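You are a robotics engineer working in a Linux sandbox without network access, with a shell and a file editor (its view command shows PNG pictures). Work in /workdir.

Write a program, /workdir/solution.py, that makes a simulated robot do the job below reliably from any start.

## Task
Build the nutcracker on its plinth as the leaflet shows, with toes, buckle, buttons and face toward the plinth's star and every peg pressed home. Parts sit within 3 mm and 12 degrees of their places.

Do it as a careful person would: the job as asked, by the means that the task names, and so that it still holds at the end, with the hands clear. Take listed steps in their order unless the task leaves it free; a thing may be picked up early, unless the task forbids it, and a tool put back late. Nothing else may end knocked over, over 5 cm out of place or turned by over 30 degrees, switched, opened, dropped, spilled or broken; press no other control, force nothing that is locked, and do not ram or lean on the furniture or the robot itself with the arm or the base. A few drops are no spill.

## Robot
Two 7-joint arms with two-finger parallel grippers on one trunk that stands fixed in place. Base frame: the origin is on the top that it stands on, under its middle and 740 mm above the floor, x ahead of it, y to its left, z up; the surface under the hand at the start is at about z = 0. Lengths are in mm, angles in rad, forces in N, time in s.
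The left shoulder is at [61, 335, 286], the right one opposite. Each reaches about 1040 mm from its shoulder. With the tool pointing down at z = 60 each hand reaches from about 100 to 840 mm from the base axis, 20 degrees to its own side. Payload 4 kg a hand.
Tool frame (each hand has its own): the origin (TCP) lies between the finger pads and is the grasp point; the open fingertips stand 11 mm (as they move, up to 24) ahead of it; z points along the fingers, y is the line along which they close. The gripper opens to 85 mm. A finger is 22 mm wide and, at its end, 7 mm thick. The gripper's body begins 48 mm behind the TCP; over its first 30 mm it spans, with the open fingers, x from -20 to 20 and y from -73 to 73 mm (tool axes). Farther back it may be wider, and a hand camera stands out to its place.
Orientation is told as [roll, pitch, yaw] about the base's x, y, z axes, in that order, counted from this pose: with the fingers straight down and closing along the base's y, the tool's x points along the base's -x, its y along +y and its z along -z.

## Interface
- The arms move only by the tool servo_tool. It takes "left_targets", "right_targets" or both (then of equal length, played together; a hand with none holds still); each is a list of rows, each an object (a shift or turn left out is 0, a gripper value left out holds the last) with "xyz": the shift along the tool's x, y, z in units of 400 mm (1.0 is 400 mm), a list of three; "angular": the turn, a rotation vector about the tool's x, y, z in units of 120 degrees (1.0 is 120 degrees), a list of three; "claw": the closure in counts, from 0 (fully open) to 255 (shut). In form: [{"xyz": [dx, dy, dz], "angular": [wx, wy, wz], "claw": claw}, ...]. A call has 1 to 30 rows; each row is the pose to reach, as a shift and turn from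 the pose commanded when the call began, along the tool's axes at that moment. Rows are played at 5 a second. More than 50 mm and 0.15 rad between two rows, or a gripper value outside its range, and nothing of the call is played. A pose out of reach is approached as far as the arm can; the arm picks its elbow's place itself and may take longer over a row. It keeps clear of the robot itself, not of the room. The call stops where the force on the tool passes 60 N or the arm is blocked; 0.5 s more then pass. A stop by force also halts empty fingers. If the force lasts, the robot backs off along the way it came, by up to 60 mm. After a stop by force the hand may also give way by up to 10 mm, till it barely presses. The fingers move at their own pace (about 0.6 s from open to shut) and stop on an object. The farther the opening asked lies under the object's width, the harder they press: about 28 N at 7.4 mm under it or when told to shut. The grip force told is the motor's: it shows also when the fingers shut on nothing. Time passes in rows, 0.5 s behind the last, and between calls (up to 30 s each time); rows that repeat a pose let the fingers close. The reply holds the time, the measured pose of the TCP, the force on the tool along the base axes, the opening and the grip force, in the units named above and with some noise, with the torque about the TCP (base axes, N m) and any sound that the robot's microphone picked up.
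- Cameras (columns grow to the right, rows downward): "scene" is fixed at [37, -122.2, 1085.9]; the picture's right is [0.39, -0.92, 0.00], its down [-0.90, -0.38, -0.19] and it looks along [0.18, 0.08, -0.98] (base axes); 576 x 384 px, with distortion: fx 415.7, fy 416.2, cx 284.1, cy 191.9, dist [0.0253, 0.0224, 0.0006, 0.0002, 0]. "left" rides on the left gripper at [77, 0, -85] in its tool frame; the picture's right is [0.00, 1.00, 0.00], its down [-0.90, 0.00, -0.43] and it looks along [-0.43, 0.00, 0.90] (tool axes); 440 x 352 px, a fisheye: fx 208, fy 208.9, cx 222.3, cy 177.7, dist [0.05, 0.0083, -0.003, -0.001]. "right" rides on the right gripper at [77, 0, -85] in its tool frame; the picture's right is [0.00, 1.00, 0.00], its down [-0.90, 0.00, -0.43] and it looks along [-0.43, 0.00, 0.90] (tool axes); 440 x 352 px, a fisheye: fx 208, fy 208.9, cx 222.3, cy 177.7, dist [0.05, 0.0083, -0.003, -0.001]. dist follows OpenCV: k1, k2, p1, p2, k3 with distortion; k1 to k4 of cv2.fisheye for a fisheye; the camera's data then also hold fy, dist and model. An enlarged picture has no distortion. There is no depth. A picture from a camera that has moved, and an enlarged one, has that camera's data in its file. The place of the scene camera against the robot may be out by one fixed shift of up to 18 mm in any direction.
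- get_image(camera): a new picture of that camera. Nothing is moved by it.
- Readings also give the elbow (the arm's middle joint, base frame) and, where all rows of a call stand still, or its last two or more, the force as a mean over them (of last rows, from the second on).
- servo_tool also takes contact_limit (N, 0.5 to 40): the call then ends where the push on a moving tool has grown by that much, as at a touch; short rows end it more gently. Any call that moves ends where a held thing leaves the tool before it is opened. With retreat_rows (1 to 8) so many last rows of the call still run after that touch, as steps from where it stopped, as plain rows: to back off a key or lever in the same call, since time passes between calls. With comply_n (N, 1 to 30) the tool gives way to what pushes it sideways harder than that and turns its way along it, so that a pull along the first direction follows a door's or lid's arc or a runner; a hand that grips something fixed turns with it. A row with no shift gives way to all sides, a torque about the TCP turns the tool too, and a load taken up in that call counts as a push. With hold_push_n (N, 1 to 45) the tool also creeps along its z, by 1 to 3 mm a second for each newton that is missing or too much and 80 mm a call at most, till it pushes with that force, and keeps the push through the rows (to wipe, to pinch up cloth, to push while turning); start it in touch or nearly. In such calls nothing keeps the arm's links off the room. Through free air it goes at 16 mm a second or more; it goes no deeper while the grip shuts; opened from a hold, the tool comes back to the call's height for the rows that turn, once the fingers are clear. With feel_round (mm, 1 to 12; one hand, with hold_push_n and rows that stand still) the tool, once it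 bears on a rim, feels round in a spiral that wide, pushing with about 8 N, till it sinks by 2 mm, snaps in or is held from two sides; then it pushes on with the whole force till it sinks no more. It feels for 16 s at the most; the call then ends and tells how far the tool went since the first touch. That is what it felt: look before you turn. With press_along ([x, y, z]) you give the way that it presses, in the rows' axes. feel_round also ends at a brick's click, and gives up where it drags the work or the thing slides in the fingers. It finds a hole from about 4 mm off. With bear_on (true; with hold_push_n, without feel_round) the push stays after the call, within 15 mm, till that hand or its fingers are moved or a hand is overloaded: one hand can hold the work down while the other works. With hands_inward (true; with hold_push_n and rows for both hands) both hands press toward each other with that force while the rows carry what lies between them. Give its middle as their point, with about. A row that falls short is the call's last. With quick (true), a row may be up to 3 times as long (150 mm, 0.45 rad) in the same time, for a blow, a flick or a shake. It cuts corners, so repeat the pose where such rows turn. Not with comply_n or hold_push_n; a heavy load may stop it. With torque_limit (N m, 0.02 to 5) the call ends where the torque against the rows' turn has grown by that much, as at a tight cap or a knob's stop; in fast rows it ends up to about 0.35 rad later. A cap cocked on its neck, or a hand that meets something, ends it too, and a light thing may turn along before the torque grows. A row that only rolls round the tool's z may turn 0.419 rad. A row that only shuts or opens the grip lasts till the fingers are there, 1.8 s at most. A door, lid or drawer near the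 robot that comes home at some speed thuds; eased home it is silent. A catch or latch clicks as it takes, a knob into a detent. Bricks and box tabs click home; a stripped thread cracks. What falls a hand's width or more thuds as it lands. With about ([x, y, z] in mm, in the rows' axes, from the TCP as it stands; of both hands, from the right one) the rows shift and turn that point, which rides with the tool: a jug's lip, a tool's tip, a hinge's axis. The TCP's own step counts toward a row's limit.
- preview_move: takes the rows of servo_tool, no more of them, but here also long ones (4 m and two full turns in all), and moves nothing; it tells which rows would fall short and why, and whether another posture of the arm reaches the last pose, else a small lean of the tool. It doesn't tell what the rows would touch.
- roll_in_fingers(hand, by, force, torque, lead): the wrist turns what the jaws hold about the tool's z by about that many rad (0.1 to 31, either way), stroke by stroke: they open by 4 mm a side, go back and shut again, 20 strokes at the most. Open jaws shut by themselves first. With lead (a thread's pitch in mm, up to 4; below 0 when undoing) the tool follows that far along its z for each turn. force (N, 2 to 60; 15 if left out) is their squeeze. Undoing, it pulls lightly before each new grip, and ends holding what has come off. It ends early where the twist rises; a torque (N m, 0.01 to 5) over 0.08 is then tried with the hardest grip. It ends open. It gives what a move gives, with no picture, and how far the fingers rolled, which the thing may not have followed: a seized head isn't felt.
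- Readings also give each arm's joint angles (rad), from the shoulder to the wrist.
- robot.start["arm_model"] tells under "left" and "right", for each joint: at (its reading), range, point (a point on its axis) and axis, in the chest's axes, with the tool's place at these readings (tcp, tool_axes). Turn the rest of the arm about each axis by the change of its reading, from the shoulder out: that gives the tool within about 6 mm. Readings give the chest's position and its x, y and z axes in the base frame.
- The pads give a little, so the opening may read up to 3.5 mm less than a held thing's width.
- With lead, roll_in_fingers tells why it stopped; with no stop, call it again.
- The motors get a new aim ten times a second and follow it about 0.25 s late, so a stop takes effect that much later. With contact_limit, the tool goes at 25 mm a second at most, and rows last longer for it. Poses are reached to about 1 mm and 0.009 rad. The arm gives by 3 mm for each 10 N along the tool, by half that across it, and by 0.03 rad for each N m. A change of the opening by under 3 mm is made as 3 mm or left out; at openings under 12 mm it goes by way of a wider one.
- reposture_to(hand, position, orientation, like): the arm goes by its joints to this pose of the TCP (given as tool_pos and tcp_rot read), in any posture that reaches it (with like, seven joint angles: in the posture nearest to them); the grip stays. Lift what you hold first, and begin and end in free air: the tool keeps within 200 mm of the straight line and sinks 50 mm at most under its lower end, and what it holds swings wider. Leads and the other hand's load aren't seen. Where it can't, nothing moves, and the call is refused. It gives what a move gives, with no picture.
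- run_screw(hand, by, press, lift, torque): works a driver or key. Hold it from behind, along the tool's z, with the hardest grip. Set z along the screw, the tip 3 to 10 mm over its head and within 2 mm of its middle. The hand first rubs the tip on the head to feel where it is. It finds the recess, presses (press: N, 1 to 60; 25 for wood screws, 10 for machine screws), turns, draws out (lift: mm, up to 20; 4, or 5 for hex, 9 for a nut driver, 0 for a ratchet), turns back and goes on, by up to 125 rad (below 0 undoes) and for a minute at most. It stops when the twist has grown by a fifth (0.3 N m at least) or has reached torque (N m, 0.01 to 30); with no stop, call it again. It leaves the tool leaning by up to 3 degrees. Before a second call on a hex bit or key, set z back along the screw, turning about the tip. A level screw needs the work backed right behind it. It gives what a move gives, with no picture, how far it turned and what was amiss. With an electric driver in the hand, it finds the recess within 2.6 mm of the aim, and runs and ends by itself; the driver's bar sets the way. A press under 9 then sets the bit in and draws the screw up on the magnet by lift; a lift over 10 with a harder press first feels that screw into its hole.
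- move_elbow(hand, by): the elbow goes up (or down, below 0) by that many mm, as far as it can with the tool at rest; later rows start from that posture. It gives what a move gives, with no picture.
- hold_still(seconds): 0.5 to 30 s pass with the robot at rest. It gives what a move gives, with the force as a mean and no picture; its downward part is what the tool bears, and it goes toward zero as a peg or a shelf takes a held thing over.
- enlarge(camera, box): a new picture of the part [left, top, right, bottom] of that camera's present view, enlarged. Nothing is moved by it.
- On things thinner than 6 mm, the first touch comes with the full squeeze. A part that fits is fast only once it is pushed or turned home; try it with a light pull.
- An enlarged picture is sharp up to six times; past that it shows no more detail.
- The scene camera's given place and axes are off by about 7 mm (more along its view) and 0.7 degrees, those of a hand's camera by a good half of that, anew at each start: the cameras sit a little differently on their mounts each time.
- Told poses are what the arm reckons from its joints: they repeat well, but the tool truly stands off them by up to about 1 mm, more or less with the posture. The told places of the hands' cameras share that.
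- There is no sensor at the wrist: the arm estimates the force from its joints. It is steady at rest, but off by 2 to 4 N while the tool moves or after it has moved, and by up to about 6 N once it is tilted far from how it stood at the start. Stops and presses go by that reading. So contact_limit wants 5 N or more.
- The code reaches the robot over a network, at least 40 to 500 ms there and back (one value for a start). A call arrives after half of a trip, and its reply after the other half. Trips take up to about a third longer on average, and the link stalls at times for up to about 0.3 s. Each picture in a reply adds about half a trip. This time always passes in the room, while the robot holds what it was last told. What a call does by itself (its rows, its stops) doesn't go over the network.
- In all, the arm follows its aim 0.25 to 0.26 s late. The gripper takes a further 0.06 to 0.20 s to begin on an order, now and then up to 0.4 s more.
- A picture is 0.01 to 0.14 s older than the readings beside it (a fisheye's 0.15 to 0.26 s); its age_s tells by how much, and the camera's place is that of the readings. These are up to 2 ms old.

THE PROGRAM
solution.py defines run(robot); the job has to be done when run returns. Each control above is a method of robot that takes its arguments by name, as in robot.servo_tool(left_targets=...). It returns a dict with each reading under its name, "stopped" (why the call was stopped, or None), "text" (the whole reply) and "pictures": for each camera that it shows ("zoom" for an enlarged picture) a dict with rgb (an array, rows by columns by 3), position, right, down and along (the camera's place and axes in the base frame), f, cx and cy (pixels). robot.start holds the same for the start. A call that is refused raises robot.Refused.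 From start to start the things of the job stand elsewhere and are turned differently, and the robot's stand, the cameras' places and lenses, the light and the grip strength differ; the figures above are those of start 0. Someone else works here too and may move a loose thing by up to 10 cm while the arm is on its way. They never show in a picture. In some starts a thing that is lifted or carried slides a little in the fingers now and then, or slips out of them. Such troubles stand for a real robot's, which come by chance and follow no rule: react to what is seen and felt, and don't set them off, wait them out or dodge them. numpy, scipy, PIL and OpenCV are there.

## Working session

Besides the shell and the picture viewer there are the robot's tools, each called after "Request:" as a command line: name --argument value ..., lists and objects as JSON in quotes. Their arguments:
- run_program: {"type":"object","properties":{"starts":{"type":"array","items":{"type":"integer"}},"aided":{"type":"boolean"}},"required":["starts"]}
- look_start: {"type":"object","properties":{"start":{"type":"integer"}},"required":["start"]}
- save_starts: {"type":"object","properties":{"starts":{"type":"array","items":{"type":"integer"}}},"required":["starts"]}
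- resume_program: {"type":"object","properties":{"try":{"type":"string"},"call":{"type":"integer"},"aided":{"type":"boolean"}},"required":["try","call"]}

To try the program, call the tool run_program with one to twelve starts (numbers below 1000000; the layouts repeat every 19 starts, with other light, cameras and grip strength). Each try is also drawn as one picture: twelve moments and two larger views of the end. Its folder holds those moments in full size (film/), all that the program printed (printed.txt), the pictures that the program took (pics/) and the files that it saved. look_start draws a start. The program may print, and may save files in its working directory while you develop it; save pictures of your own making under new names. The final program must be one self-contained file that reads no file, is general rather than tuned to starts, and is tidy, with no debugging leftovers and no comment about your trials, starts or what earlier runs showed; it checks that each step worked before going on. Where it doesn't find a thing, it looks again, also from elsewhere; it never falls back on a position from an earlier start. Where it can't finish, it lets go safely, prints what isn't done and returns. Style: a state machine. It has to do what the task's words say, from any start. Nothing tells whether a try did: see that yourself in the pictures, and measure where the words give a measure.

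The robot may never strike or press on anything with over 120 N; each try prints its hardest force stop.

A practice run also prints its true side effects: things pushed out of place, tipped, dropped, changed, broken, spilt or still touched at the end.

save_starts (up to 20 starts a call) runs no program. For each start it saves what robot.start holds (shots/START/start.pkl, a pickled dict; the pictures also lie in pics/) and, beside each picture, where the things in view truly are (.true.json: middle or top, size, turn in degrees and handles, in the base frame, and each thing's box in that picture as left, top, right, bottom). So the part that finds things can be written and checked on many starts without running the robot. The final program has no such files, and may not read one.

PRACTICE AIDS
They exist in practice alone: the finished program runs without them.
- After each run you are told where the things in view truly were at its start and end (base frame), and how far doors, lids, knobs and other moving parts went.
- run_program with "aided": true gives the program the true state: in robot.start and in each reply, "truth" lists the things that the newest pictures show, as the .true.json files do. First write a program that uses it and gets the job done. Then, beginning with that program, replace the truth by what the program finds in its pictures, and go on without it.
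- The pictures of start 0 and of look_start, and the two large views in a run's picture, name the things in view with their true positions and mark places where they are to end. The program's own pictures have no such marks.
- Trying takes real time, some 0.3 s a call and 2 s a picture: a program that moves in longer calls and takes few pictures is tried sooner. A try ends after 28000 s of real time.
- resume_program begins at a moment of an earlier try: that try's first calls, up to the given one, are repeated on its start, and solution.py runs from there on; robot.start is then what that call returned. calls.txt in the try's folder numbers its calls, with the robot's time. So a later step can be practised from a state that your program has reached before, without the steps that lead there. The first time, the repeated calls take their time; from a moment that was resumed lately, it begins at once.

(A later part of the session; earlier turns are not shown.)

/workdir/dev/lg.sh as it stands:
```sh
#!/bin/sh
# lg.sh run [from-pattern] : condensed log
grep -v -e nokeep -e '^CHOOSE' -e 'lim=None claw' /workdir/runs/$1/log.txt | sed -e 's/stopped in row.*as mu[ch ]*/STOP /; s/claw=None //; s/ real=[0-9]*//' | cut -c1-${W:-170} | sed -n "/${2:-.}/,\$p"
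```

View /workdir/v/a.png

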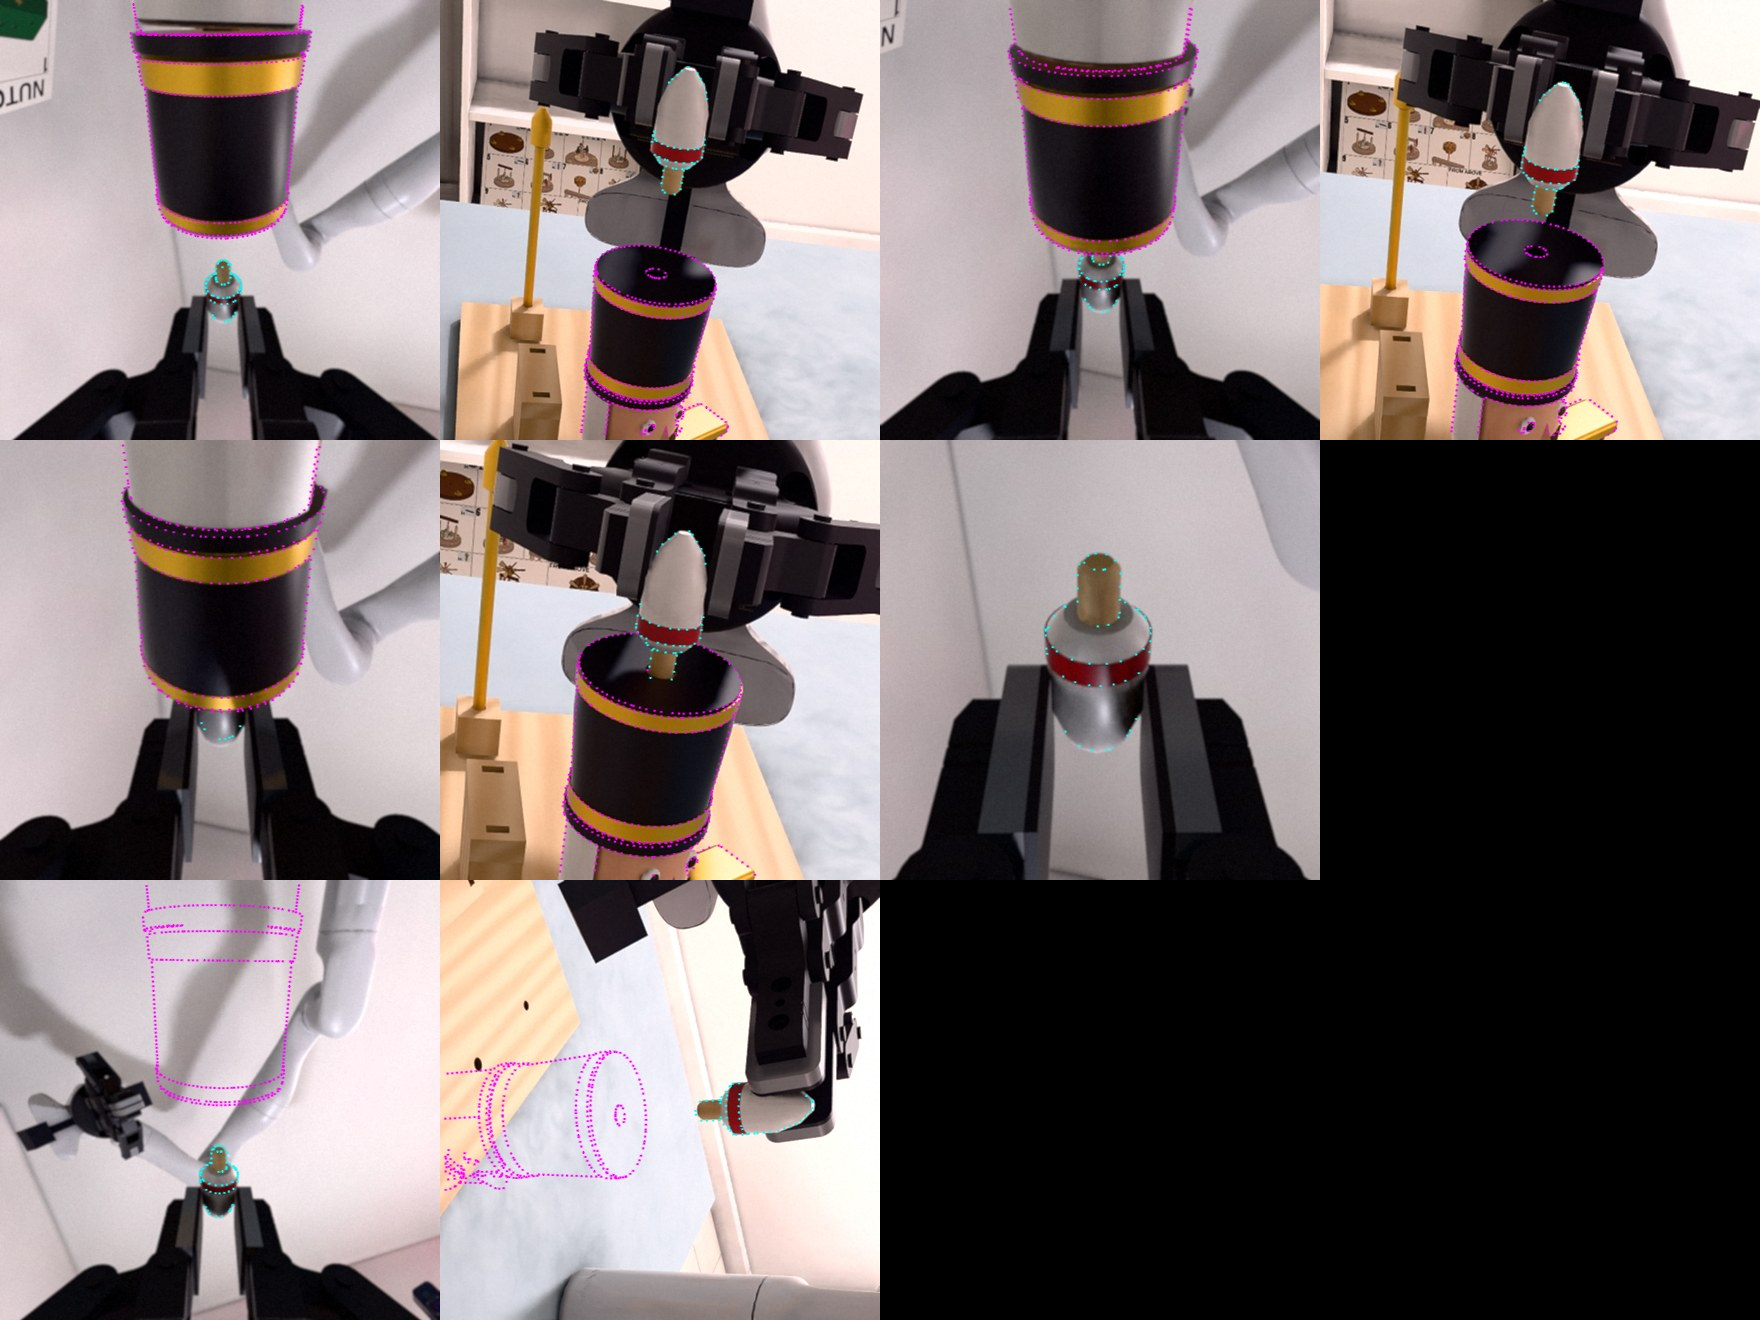

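```bash
cd /workdir/dev; cat > ../solution.py <<'EOF'
import numpy as np
def run(robot):
    def mv(d,rest=0,claw=None,**k):
        n=int(np.linalg.norm(d)/25)+1
        rows=[dict(xyz=(np.array(d)*min(i/n,1)/400).tolist(),**({} if claw is None else dict(claw=claw))) for i in range(1,n+rest+1)]
        return robot.servo_tool(left_targets=rows,**k)
    def show(tag,r): print(tag,np.round(r['left_tool_pos'],1),np.round(r['left_tcp_rot'],3),np.round(r['left_force'],1),r['stopped'])
    mv([0,0,0],3,255)
    r=mv([230,-60,0]); show('over',r)
    r=mv([0,0,240]); show('down',r)
    r=mv([0,0,40],contact_limit=6); show('touch',r); print(r['text'])
    for k in range(12): show('step1.2',mv([0,0,1.2]))
    show('hold',robot.hold_still(seconds=2))
    show('back',mv([0,0,-14.4]))
    show('big 7.2',mv([0,0,7.2]))
    show('hold',robot.hold_still(seconds=2))
    show('big 7.2',mv([0,0,7.2]))
    show('back',mv([0,0,-14.4]))
    for k in range(4): show('step3 rest',mv([0,0,3],2))
    show('back',mv([0,0,-40]))
EOF
grep -n "peg_length\|snaps\|crown\|leads" p5_room.py | head -30; cat p1b_parts.py | sed -n 1,125p
```

```text
6:    """A part of the nutcracker: its seats on the plinth, the stops on its way there, whether it snaps home,
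7:    and its crown, where it is pressed, with the width of what stands up from there between the fingers."""
9:    def __init__(self, name, shape, seats, crown, peg_length=10.0, leads=((0, 0, 22),), snaps=True,
10:                 symmetric=False, crown_peg=0.0):
11:        self.name, self.shape, self.seats, self.snaps, self.symmetric = name, shape, seats, snaps, symmetric
12:        self.crown, self.crown_peg = np.array(crown, float), crown_peg
13:        self.peg_length, self.leads = peg_length, np.array(leads, float)
26:        Part("first leg", LEG, feet, (0, 0, 62), crown_peg=8),
27:        Part("second leg", LEG, feet, (0, 0, 62), crown_peg=8),
29:        Part("waist", WAIST, [(0, 12, 86)], (0, 0, 26), snaps=False),
31:        Part("straight arm", STRAIGHT_ARM, [(23, 12, 160)], (1, 0, 6), 11.5, [(4, 0, 23)], snaps=False),
32:        Part("bent arm", BENT_ARM, [(-23, 12, 160)], (-1, 0, 6), 11.5, [(-4, 0, 23)], snaps=False),
36:        Part("staff", STAFF, [(-41, -15, 24)], (0, 0, 174), 12, [(0, 0, 128), (0, 0, 22)], snaps=False, symmetric=True),

def mirrored(solids):
    return [Solid(s.corners * [-1, 1, 1], PAINTS[s.paint]) for s in solids]


def plinth_solids():
    rays = [Solid([(r * np.sin(a + da), y, 12 + r * np.cos(a + da)) for y in (-50, -50.8)
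                   for r, da in ((0, 0), (3.3, -np.pi / 5), (8, 0), (3.3, np.pi / 5))], "gold")
            for a in np.arange(5) * 2 * np.pi / 5]
    holes = [hole(24, at=at) for at in PLINTH_HOLES]
    return [loft("green", (0, 7), (24, 7), half=(63, 43), sides=16)] + holes + rays


def leg_solids():
    return [peg(0, -10), loft("black", (0, 10.4), (8, 10.4), (12.8, 9.4)), loft("black", (12.8, 9.4), (29, 10.8)),
            loft("gold", (29, 11.15), (33, 11.15)), loft("white", (33, 9.45), (62, 11)), peg(62, 72),
            block("black", (-7.9, 7.9), (-22, 0), (0, 10), 3.2)]


def waist_solids():
    return [loft("blue", (0, 21), (11, 21), half=(10, 0)), loft("blue", (11, 20), (15, 20), half=(10, 0)),
            loft("black", (15, 19), (26, 19), half=(10, 0)), block("gold", (-7, 7), (-20, -18), (15.7, 25.3)),
            block("black", (-4.5, 4.5), (-20.1, -18), (18, 23)),
            hole(0, at=(-13, 0)), hole(0, at=(13, 0)), hole(26, at=(-9, 0)), hole(26, at=(9, 0))]


def coat_solids():
    half = [peg(0, -10, at=(9, 0)), block("hole", (20.4, 25.6), (-5.1, 5.1), (47.97, 48.03))]
    half += [stud("gold", (10, -20, z), (2.5, 1.5, 2.5)) for z in (10, 22, 34)]
    braids = [block("white", (-8, 8), (-20.5, -19), (z - 0.8, z + 0.8)) for z in (10, 22, 34)]
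    return [loft("red", (0, 20), (48, 20), half=(11, 0)), hole(48)] + half + mirrored(half) + braids


def head_solids():
    hair = [(r * np.cos(a), r * np.sin(a), z) for z, r in ((10, 16.7), (12, 17.9), (39, 17.9), (39.9, 16.9))
            for a in np.radians(np.linspace(-16, 196, 21))]
    half = [stud("white", (7.2, -15, 31), (3, 2, 3.3)), stud("black", (7.2, -16.5, 31), (1.9, 1, 1.9)),
            Solid([(11, -16, 23.3), (8, -16, 19.8), (11, -13, 23.3), (8, -14, 19.8), (0, -18, 23), (0, -18, 20)],
                  "black")]
    return [peg(0, -10), loft("skin", (0, 10), (10, 10)), loft("skin", (10, 15), (11.7, 17), (40, 17)), hole(40, 4.2),
            Solid(hair, "white"), block("white", (-7, 7), (-18.5, -11), (2, 14), 1),
            block("red", (-7, 7), (-17.6, -14), (14.5, 19.6)), block("white", (-5.8, 5.8), (-17.9, -14), (15.2, 19)),
            Solid([(-2, -16, 23), (2, -16, 23), (0, -20.5, 23), (0, -16.5, 31)], "skin")] + half + mirrored(half)


def hat_solids():
    return [peg(0, -10), loft("black", (0, 19.4), (3, 19.4)), loft("black", (3, 18), (42, 20)),
            loft("gold", (4, 18.9), (9, 18.9)), loft("gold", (37, 20.2), (41, 20.2)), hole(42, 3.3)]


def plume_solids():
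    return [peg(0, -9, 3), loft("red", (3, 7.65), (7, 7.65), sides=20),
            loft("white", (0, 4.7), (3, 7.4), (10, 7.5), (16, 7.2), (22.5, 5.2), (27, 1.4), sides=20)]


def drum_solids():
    return [peg(0, -10), loft("red", (0.05, 15.25), (4, 15.25)), loft("blue", (0, 14.95), (26, 14.95)),
            loft("red", (22, 15.25), (25.95, 15.25)), loft("white", (25, 14.1), (26.2, 14.1))]


def shoulder_solids():
    tenon = [(x * (2.5 - cut), y * (5 - cut), z) for x in (-1, 1) for y in (-1, 1)
             for z, cut in ((0, 0), (-10.4, 0), (-11.5, 0.9))]
    return [block("gold", (-7, 27), (-9, 9), (0, 6), 1.9), Solid(tenon, "wood")]


def straight_arm_solids():
    limb = dict(at=(18, 0), sides=20)
    return shoulder_solids() + [
        loft("red", (0, 8.4), (-37, 7.1), **limb), loft("gold", (-37, 7.4), (-42, 7.4), **limb),
        loft("white", (-42, 5), (-45, 6.8), (-50, 6.8), (-54, 3.8), **limb)]


def bent_arm_solids():
    return mirrored(shoulder_solids() + [
        loft("red", (0, 8.4), (-42, 7), at=(18, 0), sides=20), block("red", (12.5, 23.5), (-18.4, 0), (-42, -31), 1.8),
        loft("white", (-43, 9), (-31, 9), at=(18, -27), sides=20), hole(-31, 5.1, (18, -27))])


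def staff_solids():
    return [loft("gold", (-12, 2.6), (-11, 3.5), (148, 3.5), sides=16),
            loft("gold", (148, 4), (150, 7), (166, 7), (174, 2), sides=16)]


def board_shape(holes, rack=()):
    return Shape([block("wood", (-135, 135), (-110, 110), (0, 15)), *(block("wood", *spans) for spans in rack),
                  *(hole(15, 4.5, at) for at in holes)],
                 [bulk((-135, 135), (-110, 110), (0, 15)), *(bulk(*spans) for spans in rack)])


def arm_bulks(side):
    return [bulk(np.multiply(side, (-7, 27)), (-9, 9), (0, 6)), bulk((-2.5, 2.5), (-5, 5), (-11.5, 0))]


PLINTH_HOLES = ((-13, 12), (13, 12), (44, -22), (-41, -15))
BODY_HOLES = ((-35, -60), (-95, -60), (-80, 50), (61, 50), (79, 50))
HEAD_HOLES = ((-90, -60), (-10, -60), (70, -60))
BODY_BOARD = board_shape(BODY_HOLES)
HEAD_BOARD = board_shape(HEAD_HOLES, (((-76, -14), (48, 72), (15, 73)), ((83, 107), (48, 72), (15, 45))))
LEAFLET = Shape([block("paper", (-210, 210), (0, 4), (0, 303))], [bulk((-218, 218), (-8, 165), (0, 311))])
LEAFLET_LEAN = turn_about("x", -29)
PLINTH = Shape(plinth_solids(), [bulk((-70, 70), (-50, 50), (0, 24), 7)])
LEG = Shape(leg_solids(), [barrel(11.2, (0, 62)), barrel(4, (-10, 72)), bulk((-8, 8), (-22, 0), (0, 10), 3)])
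DRUM = Shape(drum_solids(), [barrel(15.2, (0, 26)), barrel(4, (-10, 0))])
WAIST = Shape(waist_solids(), [bulk((-31, 31), (-21, 21), (0, 26), 21)])
COAT = Shape(coat_solids(), [bulk((-31, 31), (-20.5, 20.5), (0, 48), 20), bulk((-13, 13), (-4, 4), (-10, 0), 4)])
STRAIGHT_ARM = Shape(straight_arm_solids(), arm_bulks(1) + [barrel(8.4, (-54, 0), (18, 0))])
BENT_ARM = Shape(bent_arm_solids(), arm_bulks(-1) + [barrel(8.4, (-42, 0), (-18, 0)),
                                                     bulk((-27, -9), (-36, 0), (-43, -31), 9)])
HEAD = Shape(head_solids(), [barrel(18, (10, 40)), barrel(10, (0, 10)), barrel(4, (-10, 0)),
                             bulk((-7, 7), (-20, -10), (2, 31), 3)])
HAT = Shape(hat_solids(), [barrel(20.2, (0, 42)), barrel(4, (-10, 0))])
PLUME = Shape(plume_solids(), [barrel(7.6, (0, 20)), barrel(4, (-9, 27))])
STAFF = Shape(staff_solids(), [barrel(3.5, (-12, 148)), barrel(7, (148, 174))])
POLE = Shape([loft("hand", (0, 52), (105, 52), sides=12), block("hand", (-128, 82), (-30, 30), (80, 108)),
              Solid([(x - z / 5, y, 100 + z) for x, y in outline(26, at=(-10, 0), sides=8) for z in (0, 900)], "hand")],
             [barrel(54, (0, 105)), bulk((-128, 84), (-32, 32), (78, 110)), bulk((-110, 20), (-28, 28), (100, 400)),
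              bulk((-300, -40), (-28, 28), (400, 1000))])
ARM_BASE = Shape([loft("hand", (0, 52), (345, 52), sides=16)],
                 [barrel(52, (0, 345)), bulk((-66, 0), (-36, 36), (0, 110), 10)])
```

Request:
run_program --starts '[0]'

```text
start 0: the program ran to its end; ended at 32 s after 27 calls; force stops 0; side effects: none; picture: runs/016_start0/film.png
truly, at the start (base frame, mm): plinth middle [317.0, -23.0, 12.0], turned -45.0 degrees; belted waist middle [345.0, 176.0, 28.0], turned -42.0 degrees; bent arm middle [419.0, -242.0, 54.0], turned -87.0 degrees; straight arm middle [437.0, -308.0, 49.0], turned -87.0 degrees; long staff middle [443.0, -414.0, 96.0], turned -87.0 degrees; booted leg middle [190.0, 388.0, 10.0], turned 97.0 degrees; booted leg middle [306.0, 267.0, 46.0], turned -95.0 degrees; buttoned coat middle [413.0, 154.0, 34.0], turned -95.0 degrees; bearded head middle [469.0, 414.0, 17.0], turned 161.0 degrees; tall hat middle [154.0, -192.0, 20.0], turned -118.0 degrees; hat plume middle [215.0, -328.0, 8.0], turned -118.0 degrees; toy drum middle [317.0, -316.0, 23.0], turned -87.0 degrees; nutcracker leaflet middle [621.0, -4.0, 133.0], turned -90.0 degrees; body board middle [369.0, 227.0, 8.0], turned -95.0 degrees; head board middle [378.0, -323.0, 37.0], turned -87.0 degrees
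truly, at the end (base frame, mm): plinth middle [317.0, -23.0, 12.0], turned -45.0 degrees; belted waist middle [345.0, 176.0, 28.0], turned -42.0 degrees; bent arm middle [419.0, -242.0, 54.0], turned -87.0 degrees; straight arm middle [437.0, -308.0, 49.0], turned -87.0 degrees; long staff middle [443.0, -414.0, 96.0], turned -87.0 degrees; booted leg middle [190.0, 388.0, 10.0], turned 97.0 degrees; booted leg middle [306.0, 267.0, 46.0], turned -95.0 degrees; buttoned coat middle [413.0, 154.0, 34.0], turned -95.0 degrees; bearded head middle [469.0, 414.0, 17.0], turned 161.0 degrees; tall hat middle [154.0, -192.0, 20.0], turned -118.0 degrees; hat plume middle [215.0, -328.0, 8.0], turned -118.0 degrees; toy drum middle [317.0, -316.0, 23.0], turned -87.0 degrees; body board middle [369.0, 227.0, 8.0], turned -95.0 degrees; head board middle [378.0, -323.0, 37.0], turned -87.0 degrees; nutcracker leaflet middle [621.0, -4.0, 133.0], turned -90.0 degrees
p_rot: [0.0, 0.0, 0.0]
left_force: [-0.1, 0.1, 0.3]
left_wrist_torque: [-0.02, 0.05, 0.07]
left_grip_width: 0.0
left_gripper_force: 22.4
left_joint angles: [0.792, 0.625, -0.354, 2.267, 0.648, 0.344, 1.438]
left_elbow: [235.9, 160.0, 628.1]
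right_tool_pos: [359.3, -286.5, 346.9]
right_tcp_rot: [0.0, 0.0, 0.0]
right_force: [0.0, -0.1, -0.1]
right_wrist_torque: [0.02, 0.0, 0.0]
right_grip_width: 85.2
right_gripper_force: 0.1
right_joint angles: [1.981, -0.555, 1.185, 1.775, 0.511, 1.593, 2.297]
right_elbow: [154.8, -525.0, 646.0]
left joints allow a turn about the tool's z of: [2.269, -6.283]
chest position: [0.1, 0.1, 285.8]
chest axes: [[1.0, 0.0, 0.0], [0.0, 1.0, 0.0], [0.0, 0.0, 1.0]]
stopped in row 2 (left hand): the force on the tool changed by as much as was asked; the commanded pose now lies on the row's line, as far along as the tool got
step1.2 [216.4  51.6  24. ] [-0.002 -0.002  0.   ] [0.1 0.3 2.4] None
step1.2 [216.4  51.6  24. ] [-0.002 -0.002  0.   ] [-0.4  0.7  5.2] None
step1.2 [216.4  51.6  23.9] [-0.002 -0.002  0.   ] [-0.6  1.5 10.7] None
step1.2 [216.3  51.6  23.9] [-0.002 -0.002  0.   ] [-0.8  1.9 13.8] None
step1.2 [216.3  51.6  23.9] [-0.002 -0.002  0.   ] [-1.   2.4 16.5] None
step1.2 [216.3  51.6  23.9] [-0.002 -0.002  0.   ] [-1.4  2.7 19.4] None
step1.2 [216.3  51.6  23.9] [-0.002 -0.002  0.   ] [-1.4  3.2 22.1] None
step1.2 [216.3  51.6  23.9] [-0.002 -0.002  0.   ] [-1.6  3.6 24.9] None
step1.2 [216.3  51.6  23.9] [-0.002 -0.002  0.   ] [-1.9  4.1 30.6] None
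step1.2 [216.3  51.6  23.9] [-0.002 -0.002  0.   ] [-2.1  4.7 33.2] None
step1.2 [216.3  51.6  23.9] [-0.002 -0.002  0.   ] [-2.3  5.  35.9] None
step1.2 [216.3  51.6  23.9] [-0.002 -0.002  0.   ] [-2.4  5.2 38.6] None
hold [216.3  51.6  23.9] [-0.002 -0.002  0.   ] [-2.4  5.3 38.9] None
back [216.3  51.6  24. ] [0. 0. 0.] [ 0.3 -0.3  0.6] None
big 7.2 [216.3  51.6  23.9] [-0.002 -0.002  0.   ] [-1.1  2.5 19. ] None
hold [216.3  51.6  23.9] [-0.002 -0.002  0.   ] [-1.2  2.7 19.4] None
big 7.2 [216.3  51.6  23.9] [-0.004 -0.002  0.   ] [-2.3  4.9 38.7] None
back [216.2  51.7  24. ] [0. 0. 0.] [0.5 0.2 0.4] None
step3 rest [216.2  51.6  24. ] [-0.002 -0.001  0.   ] [0.1 1.  8.3] None
step3 rest [216.2  51.6  23.9] [-0.002 -0.001  0.   ] [-0.6  2.2 16.6] None
step3 rest [216.2  51.6  23.9] [-0.002 -0.001  0.   ] [-1.   3.3 25.1] None
step3 rest [216.2  51.6  23.9] [-0.002 -0.001  0.   ] [-1.6  4.4 33.2] None
back [217.2  52.   52.1] [-0.001 -0.004  0.   ] [ 0.   0.9 -1.4] None
```

```bash
cd /workdir/dev; for s in 0 1 2; do echo == $s; W=210 ./lg.sh 015_start$s | grep -e push -e '^INSERT' -e '^PRESS' | sed -e 's/ side.*//' -e 's/ t=.*//' | paste -sd' ' | sed 's/INSERT/\nINSERT/g' | tr -s ' '; done; sed -n 20,40p p5_room.py
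```

```text
== 0

INSERT first leg #109 push #111 3.9/3 3.9/5 3.9/7 3.9/9 1.5/6 0.6/7snap 
INSERT second leg #154 push #156 5.4/1 5.4/6 5.4/8 5.3/10 5.1/12 4.9/13 4.3/15 3.8/17 3.8/18 PRESS second leg #175 push #183 6.1/2 6.1/4 6.0/8 6.0/10 5.9/11 5.8/12 5.0/13 3.8/13 2.5/14snap 
INSERT drum #243 push #245 3.8/3 3.8/6 3.8/10 2.3/10 0.7/10snap 
INSERT waist #291 
INSERT waist #328 push #333 0.0/4 0.0/6 0.0/8 
INSERT coat #378 push #380 6.0/3 5.9/6 5.9/7 5.5/8 5.0/10 4.6/12 4.5/12 4.1/14 1.2/10snap 
INSERT straight arm #435 push #437 -0.2/4 -0.3/6 -0.9/7 -1.3/8 
INSERT bent arm #484 push #486 -0.2/3 -0.5/5 -1.0/7 -1.9/8 -2.0/10 
INSERT head #565 push #567 5.2/-0 5.2/2 4.8/4 4.7/6 4.7/8 4.4/10 4.0/12 3.4/14 PRESS head #587 push #592 6.3/2 5.4/2 4.2/3 3.9/6 3.9/7 4.0/9 3.9/12 3.9/14 3.9/16 3.5/17 0.5/13snap 
INSERT hat #664 push #666 3.7/6 3.7/8 3.6/10 3.3/11 0.3/8snap 
INSERT plume #933 push #935 1.2/5 0.5/6 -0.2/8 -0.2/9 -0.1/11
== 1

INSERT first leg #108 push #110 5.4/1 5.4/3 5.3/5 5.3/8 4.6/8 4.3/10 3.9/12 PRESS first leg #127 push #134 7.7/3 7.5/4 7.4/9 7.3/10 7.2/12 7.1/14 7.0/15 6.1/15 4.7/14 4.6/17 4.2/18 0.4/14snap 
INSERT second leg #190 push #192 5.0/3 5.0/5 5.0/7 4.6/10 4.6/10 3.9/12 2.3/11 1.3/11 -0.0/12snap 
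INSERT drum #246 push #248 4.3/2 4.3/5 4.3/7 2.8/7 1.0/7snap 
INSERT waist #297 push #299 0.1/2 0.1/4 0.1/7 
INSERT coat #342 push #344 5.6/4 5.6/6 5.6/8 5.5/9 5.2/10 4.8/12 4.4/14 4.1/16 3.6/18 PRESS coat #363 push #367 5.7/1 4.6/1 4.1/2 4.1/5 4.1/6 4.1/8 3.8/11 3.7/13 3.7/14 3.9/16 1.5/14 0.4/14snap 
INSERT straight arm #418 push #420 -0.3/2 -0.3/5 -0.5/6 -0.9/7 
INSERT bent arm #467 push #469 -0.0/2 -0.0/4 -0.4/6 
INSERT head #550 push #552 4.0/3 4.0/5 3.8/6 2.9/6 1.8/7 0.2/8snap 
INSERT hat #602 push #604 3.7/3 3.7/5 3.6/6 2.4/5 1.2/6snap 
INSERT plume #651 push #653 1.6/2 1.1/4snap 
INSERT staff #702 push #707 -0.7/2 -0.7/5 -0.7/10
== 2

INSERT first leg #182 push #184 5.4/4 5.4/6 5.4/8 5.0/10 4.7/12 4.0/13 0.9/10snap 
INSERT second leg #241 push #243 5.7/-0 5.7/3 5.7/6 5.2/10 5.1/11 4.5/14 3.8/15 1.0/13snap 
INSERT drum #298 push #300 3.7/4 3.7/6 3.7/8 3.5/9 1.3/8 0.2/8snap 
INSERT waist #352 push #366 2.6/3 2.5/6 2.4/9 
INSERT coat #417 push #419 5.8/0 5.8/3 5.7/6 5.7/8 5.2/11 4.7/14 4.2/16 3.7/18 3.7/19 -0.1/14snap 
INSERT straight arm #470 push #472 0.2/4 0.3/6 0.3/7 
INSERT bent arm #522 push #524 -0.2/2 -0.2/4 -0.4/5 -0.8/8 
INSERT head #606 push #608 6.1/3 6.0/6 5.9/8 5.4/10 5.0/12 4.4/15 4.3/16 1.4/14 0.5/14snap 
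INSERT hat #667 push #669 3.4/-0 3.1/6 3.0/6 1.4/6snap 
INSERT plume #753 push #755 1.0/6snap


def list_parts():
    """The parts in the leaflet's order. The legs share their seats."""
    feet = [(-13, 12, 24), (13, 12, 24)]
    return [
        Part("first leg", LEG, feet, (0, 0, 62), crown_peg=8),
        Part("second leg", LEG, feet, (0, 0, 62), crown_peg=8),
        Part("drum", DRUM, [(44, -22, 24)], (0, 0, 26), symmetric=True),
        Part("waist", WAIST, [(0, 12, 86)], (0, 0, 26), snaps=False),
        Part("coat", COAT, [(0, 12, 112)], (0, 0, 48)),
        Part("straight arm", STRAIGHT_ARM, [(23, 12, 160)], (1, 0, 6), 11.5, [(4, 0, 23)], snaps=False),
        Part("bent arm", BENT_ARM, [(-23, 12, 160)], (-1, 0, 6), 11.5, [(-4, 0, 23)], snaps=False),
        Part("head", HEAD, [(0, 12, 160)], (0, 0, 40)),
        Part("hat", HAT, [(0, 12, 200)], (0, 0, 42), symmetric=True),
        Part("plume", PLUME, [(0, 12, 242)], (0, 0, 27), 9, symmetric=True),
        Part("staff", STAFF, [(-41, -15, 24)], (0, 0, 174), 12, [(0, 0, 128), (0, 0, 22)], snaps=False, symmetric=True),
    ]


def slab(paint, xs, ys, zs):
```

```bash
cd /workdir/dev; sed -n '/^INSERT plume/,/^SURVEY/p' ../runs/015_start3/log.txt | cut -c1-200; ls ../runs/015_start3/film ../runs/015_start3/state7* ../runs/015_start3/state69*; cat p5_room.py | sed -n 40,303p
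```

```text
INSERT plume #697 t=1111 real=1113
    #699 r lim=7 claw=None w=14.9 F=[ 2.1 -0.4  2.6] off=[ 0.1 -0.3  8.1] stopped in row 6 (right hand): the force on the tool changed by as muc 
    #702 r lim=7 claw=None w=14.9 F=[ 1.  -0.3  2.3] off=[1.6 0.1 7.5] stopped in row 6 (right hand): the force on the tool changed by as muc 
    push #702 6.7/3 5.7/4 5.4/6 5.4/7 4.9/9 4.8/10 side [0.7 0.1] F [ 1.2  0.4 10.2]
   gauge o078 off [-1.5 -1.4  8.1] 4.7 fig [-1.8 -0.  -1.8] first 0.68/-0.2 best[2] 0.66/-0.2 moved [4.9 2.3]
RECOVER plume #712 t=1124 real=1145 the peg missed its hole
    #715 r lim=None claw=None w=14.9 F=[3.  2.1 1.9] off=[-4.1 -2.6 42.2]  thud
CHOOSE plume #715 t=1127 real=1154
INSPECT plume #715 t=1127 real=1154
   follow o079 first 0.61/-0.2 best[0] 0.61/-0.2 moved [3.1 2.6]
CARRY plume #717 t=1128 real=1156
   plan r c=2.7 g=0.0 w=16+None as=0 at=[  3.9 -22.8  17.1] lean -1/98 (0, 12, 242)
ALIGN plume #722 t=1139 real=1165
   gauge o080 None fig [0. 0. 0.] 
RECOVER plume #726 t=1141 real=1169 the figure is not where it was
SURVEY plume #726 t=1141 real=1169
../runs/015_start3/state697_insert.pkl
../runs/015_start3/state715_choose.pkl
../runs/015_start3/state717_carry.pkl
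../runs/015_start3/state722_align.pkl
../runs/015_start3/state73_pick.pkl
../runs/015_start3/state757_choose.pkl
../runs/015_start3/state759_carry.pkl
../runs/015_start3/state763_choose.pkl

../runs/015_start3/film:
00_0s.png
01_49s.png
02_119s.png
03_190s.png
04_292s.png
05_452s.png
06_689s.png
07_850s.png
08_1051s.png
09_1294s.png
10_1593s.png
11_1953s.png
def slab(paint, xs, ys, zs):
    return Body(Shape([block(paint, xs, ys, zs)]), np.eye(4))


def grid_over(xs, ys, step, z=0.0):
    x, y = np.meshgrid(np.arange(*xs, step), np.arange(*ys, step), indexing="ij")
    return np.stack([x, y, np.full(x.shape, z)], -1)


class Room:
    """What is known of the table and all that is on it."""

    def __init__(self, arms):
        self.parts, self.figure, self.leaflet, self.boards = list_parts(), None, None, []
        self.set_table(np.array([(-50.0, 650.0), (-550.0, 550.0)]))
        self.posts = [Body(POLE, np.eye(4))] + [Body(ARM_BASE, pose_of(arm.chain.shoulder * (1, 1, 0))) for arm in arms]
        self.usual_cast = np.zeros(3)

    def set_table(self, extent):
        """Takes it that walls stand at the table's far edge and sides."""
        self.extent, self.table = extent, slab("table", *extent, (-40, 0))
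        (_, back), (right, left), wide = *extent, (-1500, 1500)
        self.walls = [slab("paper", xs, ys, (-40, 2000)) for xs, ys in (
            ((back - 8, 1500), wide), (wide, (left - 8, 1500)), (wide, (-1500, right + 8)))]

    def scene(self, without=()):
        """The bodies that show in pictures."""
        things = [self.leaflet, *self.boards, self.figure, *(part.body for part in self.parts if not part.held)]
        return [self.table, *self.posts, *(thing for thing in things if thing and thing not in without)]

    def obstacles(self, without=()):
        return self.scene(without) + self.walls

    def next_part(self):
        return next((part for part in self.parts if not part.home), None)

    def fix(self, part, seat):
        """Makes a part one with the figure."""
        self.figure.shape = self.figure.shape.joined(part.shape, seat)
        part.body, part.home = None, True
        part.seats.remove(seat)

    def top_under(self, points):
        """The height of the table, board or plinth under each point."""
        height = np.zeros(points.shape[:-1])
        for body in [*self.boards, self.figure]:
            centre, half, _ = body.shape.bulks[0]
            over = np.all(np.abs((points - body.pose[:3, 3]) @ body.pose[:3, :2]) < half[:2], -1)
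            height[over] = centre[2] + half[2]
        return height

    def settle(self, shape, poses):
        """The poses, raised or lowered till the shape about rests on what is under it, but not on end."""
        points = carry(poses, shape.skin(200)[0])
        tops = self.top_under(points)
        sunk = (tops - points[..., 2]).max(1)
        headroom = tops.max(1) + resting_heights(shape).max() + 10 - carry(poses, shape.centre)[:, 2]
        return shifted(poses, UP * np.minimum(sunk - np.clip(sunk, -4, 2), headroom)[:, None])

    def stands(self, part):
        """The poses in which the boards' holes and rack, or its seat, may hold a part upright."""
        shape, spins, stands = part.shape, pose_of(rot=turn_about("z", np.arange(0, 360, 15))), []
        for board in self.boards:
            with_rack = board.shape is HEAD_BOARD
            if shape in (LEG, DRUM, HEAD, HAT, PLUME):
                stands += [board.pose @ pose_of((*at, 15)) @ spins for at in (HEAD_HOLES if with_rack else BODY_HOLES)]
            elif shape is COAT and not with_rack:
                stands.append(board.pose @ pose_of((70, 50, 15)) @ spins[::12])
            elif shape is STAFF and with_rack:
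                stands.append(board.pose @ pose_of((95, 60, 15)) @ spins)
            elif shape in (STRAIGHT_ARM, BENT_ARM) and with_rack:
                near, far = (-21, -69) if shape is STRAIGHT_ARM else (-69, -21)
                stands.append(board.pose @ pose_of([(near, 60, 73), (far, 60, 73)]) @ spins[::12])
        if part is self.next_part():
            stands += [self.figure.pose @ pose_of(seat + UP * up) @ spins for seat in part.seats for up in (0, 6)]
        return np.concatenate(stands + [np.zeros((0, 4, 4))])

    def presume_staff(self):
        """Till the staff is seen, or missed there, the hands keep clear of it as if it stood in its block."""
        staff = self.parts[-1]
        body = Body(STAFF, self.stands(staff)[0])
        if not staff.body and not staff.home and staff.may_be_at(body.centre[None])[0]:
            staff.body = body

    def measure_table(self, views):
        """Finds the pictures' usual colour cast, and the table's edges."""
        middle = [slab("table", (80, 420), (-480, 480), (-30, 0))]
        self.usual_cast = colour_cast(np.concatenate([view.bare_tones(middle) for view in views]), np.zeros(3))
        ground = grid_over((-50, 1000), (-900, 900), 10)
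        bare = np.zeros(ground.shape[:2], bool)
        for view in views:
            pixels = view.develop(self.scene(), self.usual_cast).project(ground)
            bare |= view.inside(pixels, 2) & (view.chance_at(pixels, PAINT["table"]) > 0.7)
        labels = cv2.connectedComponents(cv2.morphologyEx(np.uint8(bare), cv2.MORPH_OPEN, np.ones((4, 4), np.uint8)))[1]
        sizes = np.bincount(labels.ravel())
        bare = (labels > 0) & (sizes[labels] > sizes[1:].max() / 5)
        xs, ys = ground[bare.sum(1) > 12, 0, 0], ground[0, bare.sum(0) > 12, 1]
        self.set_table(np.array([(xs.min(), xs.max() + 5), (ys.min() - 5, ys.max() + 5)]))

    def find_large(self, views, shape, step, turns, least=1.0):
        """The best pose of a large thing that stands on the table, or None."""
        witness = Witness(views, self.scene())
        seeds = pose_of(grid_over(*self.extent, step).reshape(-1, 1, 3), turns).reshape(-1, 4, 4)
        poses, scores = witness.search(shape, seeds, np.array([step, step, 0, 0, 0, 12]) * 0.6, rounds=12)
        shown = witness.weigh(shape, poses[:1], 700)[1][0]
        return poses[0] if scores[0] > least * max(shown, 7000) else None

    def find_figure(self, views):
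        """Finds the plinth with what is built on it; a bare one is told end from end by its holes."""
        shape, before, self.figure = self.figure.shape if self.figure else PLINTH, self.figure, None
        pose = self.find_large(views, shape, 25, turn_about("z", np.arange(0, 360, 20)), 0.5)
        if pose is None:
            self.figure = before
        elif shape is PLINTH:
            self.figure = self.best_by_holes(views, pose, [(PLINTH, 24, PLINTH_HOLES)])
        else:
            poses = [pose, pose @ pose_of(rot=turn_about("z", 180))]
            witness, slack = Witness(views, self.scene()), (6, 6, 0.3, 0.05, 0.05, 5)
            self.figure = max((judge(witness, self.scene(), shape, pose, slack) for pose in poses),
                              key=lambda trial: trial.score).body
        return pose is not None

    def find_furniture(self, views):
        if not self.leaflet:
            pose = self.find_large(views, LEAFLET, 40, turn_about("z", np.arange(-150, -29, 15)) @ LEAFLET_LEAN, 0.2)
            if pose is not None:
                leaflet = Body(LEAFLET, pose)
                fit([copy.copy(view) for view in views], [leaflet], [(15, 15, 2, 0.5, 0.5, 4)], self.scene(),
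                    (25, 16, 10, 6, 3), (3, 0.1))
                self.leaflet = leaflet
        kinds = [(BODY_BOARD, 15, BODY_HOLES), (HEAD_BOARD, 15, HEAD_HOLES + ((95, 60), (-90, 60), (0, 60)))]
        for _ in range(2 - len(self.boards)):
            pose = self.find_large(views, BODY_BOARD, 40, turn_about("z", np.arange(0, 180, 15)))
            if pose is not None:
                left = [kind for kind in kinds if all(kind[0] is not board.shape for board in self.boards)]
                self.boards.append(self.best_by_holes(views, pose, left))

    def best_by_holes(self, views, pose, kinds):
        """Of these shapes at a pose or half a turn from it, the one whose holes do not show its paint."""
        plain = Body(Shape(kinds[0][0].solids[:1]), pose)
        seeing = [copy.copy(view) for view in views if view.inside(view.project(plain.centre), -120)]
        fit(seeing, [plain], [(8, 8, 0.1, 0.01, 0.01, 4)], self.scene(), (12, 8, 5, 3, 2), (4, 0.1))
        choices = []
        for (shape, top, holes), spin in itertools.product(kinds, (0, 180)):
            body, marks = Body(shape, plain.pose @ pose_of(rot=turn_about("z", spin))), []
            points = carry(body.pose, np.c_[holes, np.full(len(holes), top)][:, None] + grid_over((-3, 4), (-3, 4), 3).reshape(-1, 3))
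            for view in seeing:
                pixels = view.project(points)
                shows = view.inside(pixels[:, 4]) & np.isinf(view.cast(view.hiders + self.posts, pixels[:, 4])[0])
                marks += list(np.maximum(1 - view.chance_at(pixels, plain.shape.solids[0].paint),
                                         view.chance_at(pixels, PAINT["hole"])).max(1)[shows] - 0.6)
            choices.append((sum(marks), body))
        return max(choices, key=lambda choice: choice[0])[1]

    def find_part(self, part, views, around=None, within=0.0, closely=False):
        """The likeliest poses of a part, anywhere or near a point, their scores and the mean score by area."""
        shape, witness = part.shape, Witness(views, self.scene([part.body]))
        paints = np.bincount(shape.skin(200)[2], minlength=len(PAINTS))
        places, stands = grid_over(*self.extent, np.clip(shape.radius / 3, 6, 10)).reshape(-1, 3), self.stands(part)

        def wanted(points):
            return part.may_be_at(points) if around is None else np.linalg.norm((points - around)[:, :2], axis=1) < within

        places, stands = places[wanted(places)], stands[wanted(carry(stands, shape.centre))]
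        places = places[clearance([self.leaflet, *self.walls, *self.posts], places[:, None] + UP * 10, 0) > 10]
        places[:, 2] = self.top_under(places)
        turns, heights = resting_turns(shape), resting_heights(shape)
        places = places[witness.standing_out(places + UP * heights.min(), np.nonzero(paints > 20)[0])]
        found = []
        if len(places):
            seeds = shifted(poses_at(shape, places, turns), UP * np.tile(heights, len(places))[:, None])
            found.append(witness.search(shape, seeds, np.array([4, 4, 2, 14, 14, 14]), 24 if closely else 12,
                                        self.settle, 12 if closely else 8))
        if part.body and around is not None:
            found.append(witness.search(shape, part.body.pose[None], np.array([2, 2, 2, 5, 5, 5]), rounds=8))
        if len(stands):
            poses, scores = witness.search(shape, stands, np.array([1.5, 1.5, 0.7, 0.7, 0.7, 4]), 8, rounds=8)
            found.append((poses, scores * 1.08))
        if not found:
            return np.zeros((0, 4, 4)), np.zeros(0), 0.0
        poses, scores = (np.concatenate(column) for column in zip(*found))
        poses, scores = poses[np.argsort(-scores)], -np.sort(-scores)
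        return poses, scores, scores[0] / max(witness.weigh(shape, poses[:1], 700)[1][0], shape.skin(200)[3] * 25)

    def find_parts(self, views, parts):
        """Roughly finds parts, the large ones first, and each once more with the others known."""
        for part in parts:
            part.body = None
        for part in sorted(parts, key=lambda part: -part.shape.skin(200)[3]) * 2:
            poses, _, quality = self.find_part(part, views)
            part.body = Body(part.shape, poses[0]) if quality > 0.6 else None
        self.presume_staff()

    def refit_board(self, board, views):
        fit([copy.copy(view) for view in views], [board], [(4, 4, 0.3, 0.02, 0.02, 1)], self.scene([board]),
            (8, 5, 3, 2, 1), (0.5, 0.1))

    def update_about(self, views, parts, point):
        """Corrects the poses of the boards and of these parts from close views of a point."""
        for board in self.boards:
            if clearance([board], point[None, None], 0)[0] < FAR:
                self.refit_board(board, views)
        for part in parts:
            poses, _, quality = self.find_part(part, views, part.body.centre if part.body else point, 40 if part.body else 130)
            if quality > 1.5:
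                trial = judge(Witness(views, self.scene([part.body])), self.scene([part.body]), part.shape, poses[0])
                part.body = trial.body if trial.share > 0.55 else part.body

    def sinking(self, body):
        """How deep a body lies in the table or a board, but for a peg in a hole."""
        points = carry(body.pose, body.shape.skin(200)[0])
        if body.pose[2, 2] > 0.99 and points[:, 2].min() > 0:
            return 0.0
        return max((self.top_under(points) - points[:, 2]).max(), 0.0)

    def pin_down(self, part, views, around, within):
        """Finds a part's exact pose in close views. Returns by how much it beats the same pose
        turned half round, or None if the part is not there."""
        shape, scene = part.shape, self.scene([part.body])
        poses, scores, quality = self.find_part(part, views, around, within, closely=True)
        if quality < 1.0:
            return None
        witness = Witness(views, scene)
        trials = [judge(witness, scene, shape, pose) for pose in poses[distinct(shape, poses, scores, 4, 3)]]
        for spins in ((), (45, 90, 135, 180, 225, 270, 315), (180,)) if not part.symmetric else ((),):
            trials.sort(key=lambda trial: 150 * max(self.sinking(trial.body) - 2, 0) - trial.score)
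            best = trials[0]
            turned = [judge(witness, scene, shape, best.body.pose @ pose_of(rot=turn_about("z", spin))) for spin in spins]
            trials += turned
        if best.share < 0.45 or best.quality < 1.0:
            return None
        part.body = best.body
        return best.score - turned[0].score if turned else np.inf

    def follow(self, part, pose, views, scene):
        """The pose of a part that should be at this one but may have slid, or None if it is not there."""
        shape, witness = part.shape, Witness(views, scene)
        trials = [judge(witness, scene, shape, pose, (2.5, 2.5, 2.5, 4, 4, 4))]
        if trials[0].share < 0.7:
            steps = np.random.default_rng(0).normal(size=(1500, 6)) * (7, 7, 7, 0.2, 0.2, 0.2)
            poses, scores = witness.search(shape, nudged(pose, steps, carry(pose, shape.centre)),
                                           np.array([3, 3, 3, 8, 8, 8]))
            trials += [judge(witness, scene, shape, other) for other in poses[distinct(shape, poses, scores, 4, 3)]]
        best = max(trials, key=lambda trial: trial.score * (1.08 if trial is trials[0] else 1))
        if best.share < (0.35 if best.quality > 0.8 else 0.5):
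            return None
        return spun_like(best.body.pose, pose) if part.symmetric else best.body.pose

    def gauge(self, part, pose, views):
        """Fits the figure and a part at it in the same views, as the hand that took the first one reckons.
        Returns the part's pose, or None if it is not there."""
        scene = self.scene([self.figure, part.body])
        for view, doubt in zip(views, (0.4, 2.0)):
            view.doubt = doubt
        figure, body = Body(self.figure.shape, self.figure.pose), Body(part.shape, pose)
        hits, count = fit(views, [figure], [(4, 4, 1, 0.3, 0.3, 3)], scene + [body], (8, 5, 3, 2, 1), (1, 0.15))[0][0].sum(0)
        if hits < 0.3 * count + 20:
            raise FigureLost("the figure is not where it was")
        body.pose = self.follow(part, pose, views, scene + [figure])
        if body.pose is None:
            return None
        fit(views, [figure, body], [(1, 1, 1, 0.3, 0.3, 1), (2, 2, 2, 3, 3, 3)], scene, (2, 1, 0.6), (0.6, 0.1))
        self.figure.pose = figure.pose
        return spun_like(body.pose, pose) if part.symmetric else body.pose
```

```bash
cd /workdir/dev; for s in 0 2; do W=170 ./lg.sh 015_start$s "LOCATE staff" | grep -e pin -e follow -e '   staff' -e plan | head -12; echo; done;  W=170 ./lg.sh 015_start1 "LOCATE staff"; for s in 0 1 2 3; do grep -h -A8 '^INSERT' ../runs/015_start$s/log.txt | grep -e '^INSERT' -e 'lim=7' | sed -e 's/.*off=//; s/stopped.*//; s/ #.*//' | paste -sd' ' | tr -s ' '; done
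```

```text
   pin o101 None [ 427.4 -326.8   30.5] tilt 120 
   staff None
   staff None
   staff None
   staff [ 632.8 -620.    15.5] tilt 59
   staff None
   staff None
   staff None
   staff None
   staff [ 460.8 -469.8   30.5] tilt 162
   pin o129 inf [ 443.2 -414.1   95.6] tilt 0 first 0.89/2.0 best[3] 0.89/2.0
   plan r c=1.7 g=1.5 w=14+13.0 as=0 at=[  5.2   3.  166.8] lean 0/0 (-41, -15, 24)

   pin o078 None [ 278.4 -234.1   30.5] tilt 46 
   staff None
   staff None
   staff None
   staff None
   staff None
   staff None
   staff None
   staff None
   staff None
   staff None
   staff None

LOCATE staff #662 t=1008
   pin o074 inf [ 434.1 -412.6   94.5] tilt 1 first 0.81/1.7 best[0] 0.81/1.7
PICK staff #671 t=1025
   plan r c=1.9 g=1.5 w=14+13.0 as=0 at=[  5.2  -3.  169.3] lean 1/1 (-41, -15, 24)
   follow o075 first 0.71/1.5 moved [2.5 1.2]
INSPECT staff #681 t=1045
   follow o076 first 0.62/1.8 best[1] 0.59/2.0 moved [0.8 0.3]
CARRY staff #683 t=1046
   plan r c=0.3 g=0.0 w=14+None as=0 at=[  4.3  -2.8 168.9] lean -1/1 (-41, -15, 24)
ALIGN staff #688 t=1061
   gauge o077 off [  2.1   1.8 175.2] 0.8 fig [-0.5  3.2 -2.1] first 0.67/0.5 best[2] 0.73/0.5 moved [0.8 0.4]
   gauge o078 off [ -0.4   1.2 128.7] 0.1 fig [-0.3  0.2 -0.5] first 0.70/0.6 best[3] 0.73/0.6 moved [0.8 0.3]
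   gauge o079 off [ 0.7 -0.9 21.4] 0.7 fig [ 0.2 -0.6  1.3] first 0.82/1.7 moved [0.9 0.5]
INSERT staff #702 t=1076
    #704 r lim=7 w=13.4 F=[ 0.2 -0.7  1. ] off=[-0.7  0.3 11.2] STOP 
    #707 r lim=7 w=13.4 F=[ 0.7 -1.1  0.5] off=[ 1.   0.2 -0.7]  
    push #707 -0.7/2 -0.7/5 -0.7/10 side [-0.   0.4] F [ 0.5 -1.3  9.6]
   gauge o080 off [ 0.   0.5 -0.2] 0.5 fig [-0.2 -0.2  0.3] first 0.78/1.3 moved [0.6 0.2]
VERIFY staff #717 t=1092
   gauge o081 off [ 0.3  0.3 -0.4] 0.5 fig [-0.   0.3 -0.4] first 0.77/1.3 moved [1.8 0.2]
FINISH  #720 t=1093
END t 1113.7 real 1130 calls 727 cpu 103 rss 232 /workdir/runs/015_start1 2 True
INSERT first leg [-0.1 -0. 3.9] INSERT second leg [-0.2 -0.2 5.4] INSERT drum [ 0.4 -0.3 3.7] INSERT waist [-0.1 0.2 10.1] [ 1. -0.1 9.8] [ 1.3 0.9 10.3] [-0.7 1.2 10.1] [-1.7 0. 10.1] [-1.1 -1.4 10. ] [ 0.5 -0.8 9.9] INSERT waist [0.5 0.2 9.6] [1. 0.3 0.1] INSERT coat [ 0.5 -0.1 6. ] INSERT straight arm [ 0.1 0.2 -0.1] INSERT bent arm [-0.3 -0.6 -0.2] INSERT head [-0.4 0.4 5.6] INSERT hat [-0.5 -0.5 3.8] INSERT plume [-0.1 -0.1 1.2] snap
INSERT first leg [-0.5 0.3 5.3] INSERT second leg [0.4 0.4 5. ] INSERT drum [0. 0.5 4.3] INSERT waist [0.1 0.2 0.1] INSERT coat [0.2 0.2 5.7] INSERT straight arm [-0. -0.3 0.3] INSERT bent arm [-0.4 0.2 0.1] INSERT head [-0.1 0.5 4. ] INSERT hat [-0.7 0.5 3.7] INSERT plume [-0.1 0.6 2. ] INSERT staff [-0.7 0.3 11.2] [ 1. 0.2 -0.7] 
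INSERT first leg [ 0. -0. 5.3] INSERT second leg [-0.1 -0.2 5.7] INSERT drum [0.3 0.1 3.7] INSERT waist [ 0.2 0.3 10.3] [ 0.9 0.4 10.1] [0.8 1.8 9.8] [-0.6 1.1 9.7] [-1.5 0.8 2.6] INSERT coat [-0.3 -0.1 6.9] INSERT straight arm [ 0.1 -0.2 0.2] INSERT bent arm [-0.2 0. 0.2] INSERT head [-0.5 0.1 5.9] INSERT hat [-0.5 0.7 3.6] INSERT plume [0.1 0.2 1.3] 
INSERT first leg [ 0.1 -0.1 4.3] INSERT second leg [-0.2 0.1 5.3] INSERT drum [ 0. -0.1 3.4] INSERT waist [0.3 0.3 0.6] INSERT coat [-0.7 0.6 4.8] INSERT straight arm [0. 0.4 0. ] INSERT bent arm [0.2 0.1 0.4] INSERT head [-0.4 0.2 4.8] INSERT hat [0.2 0.6 4.2] INSERT plume [ 0.1 -0.3 8.1] [1.6 0.1 7.5] 
```

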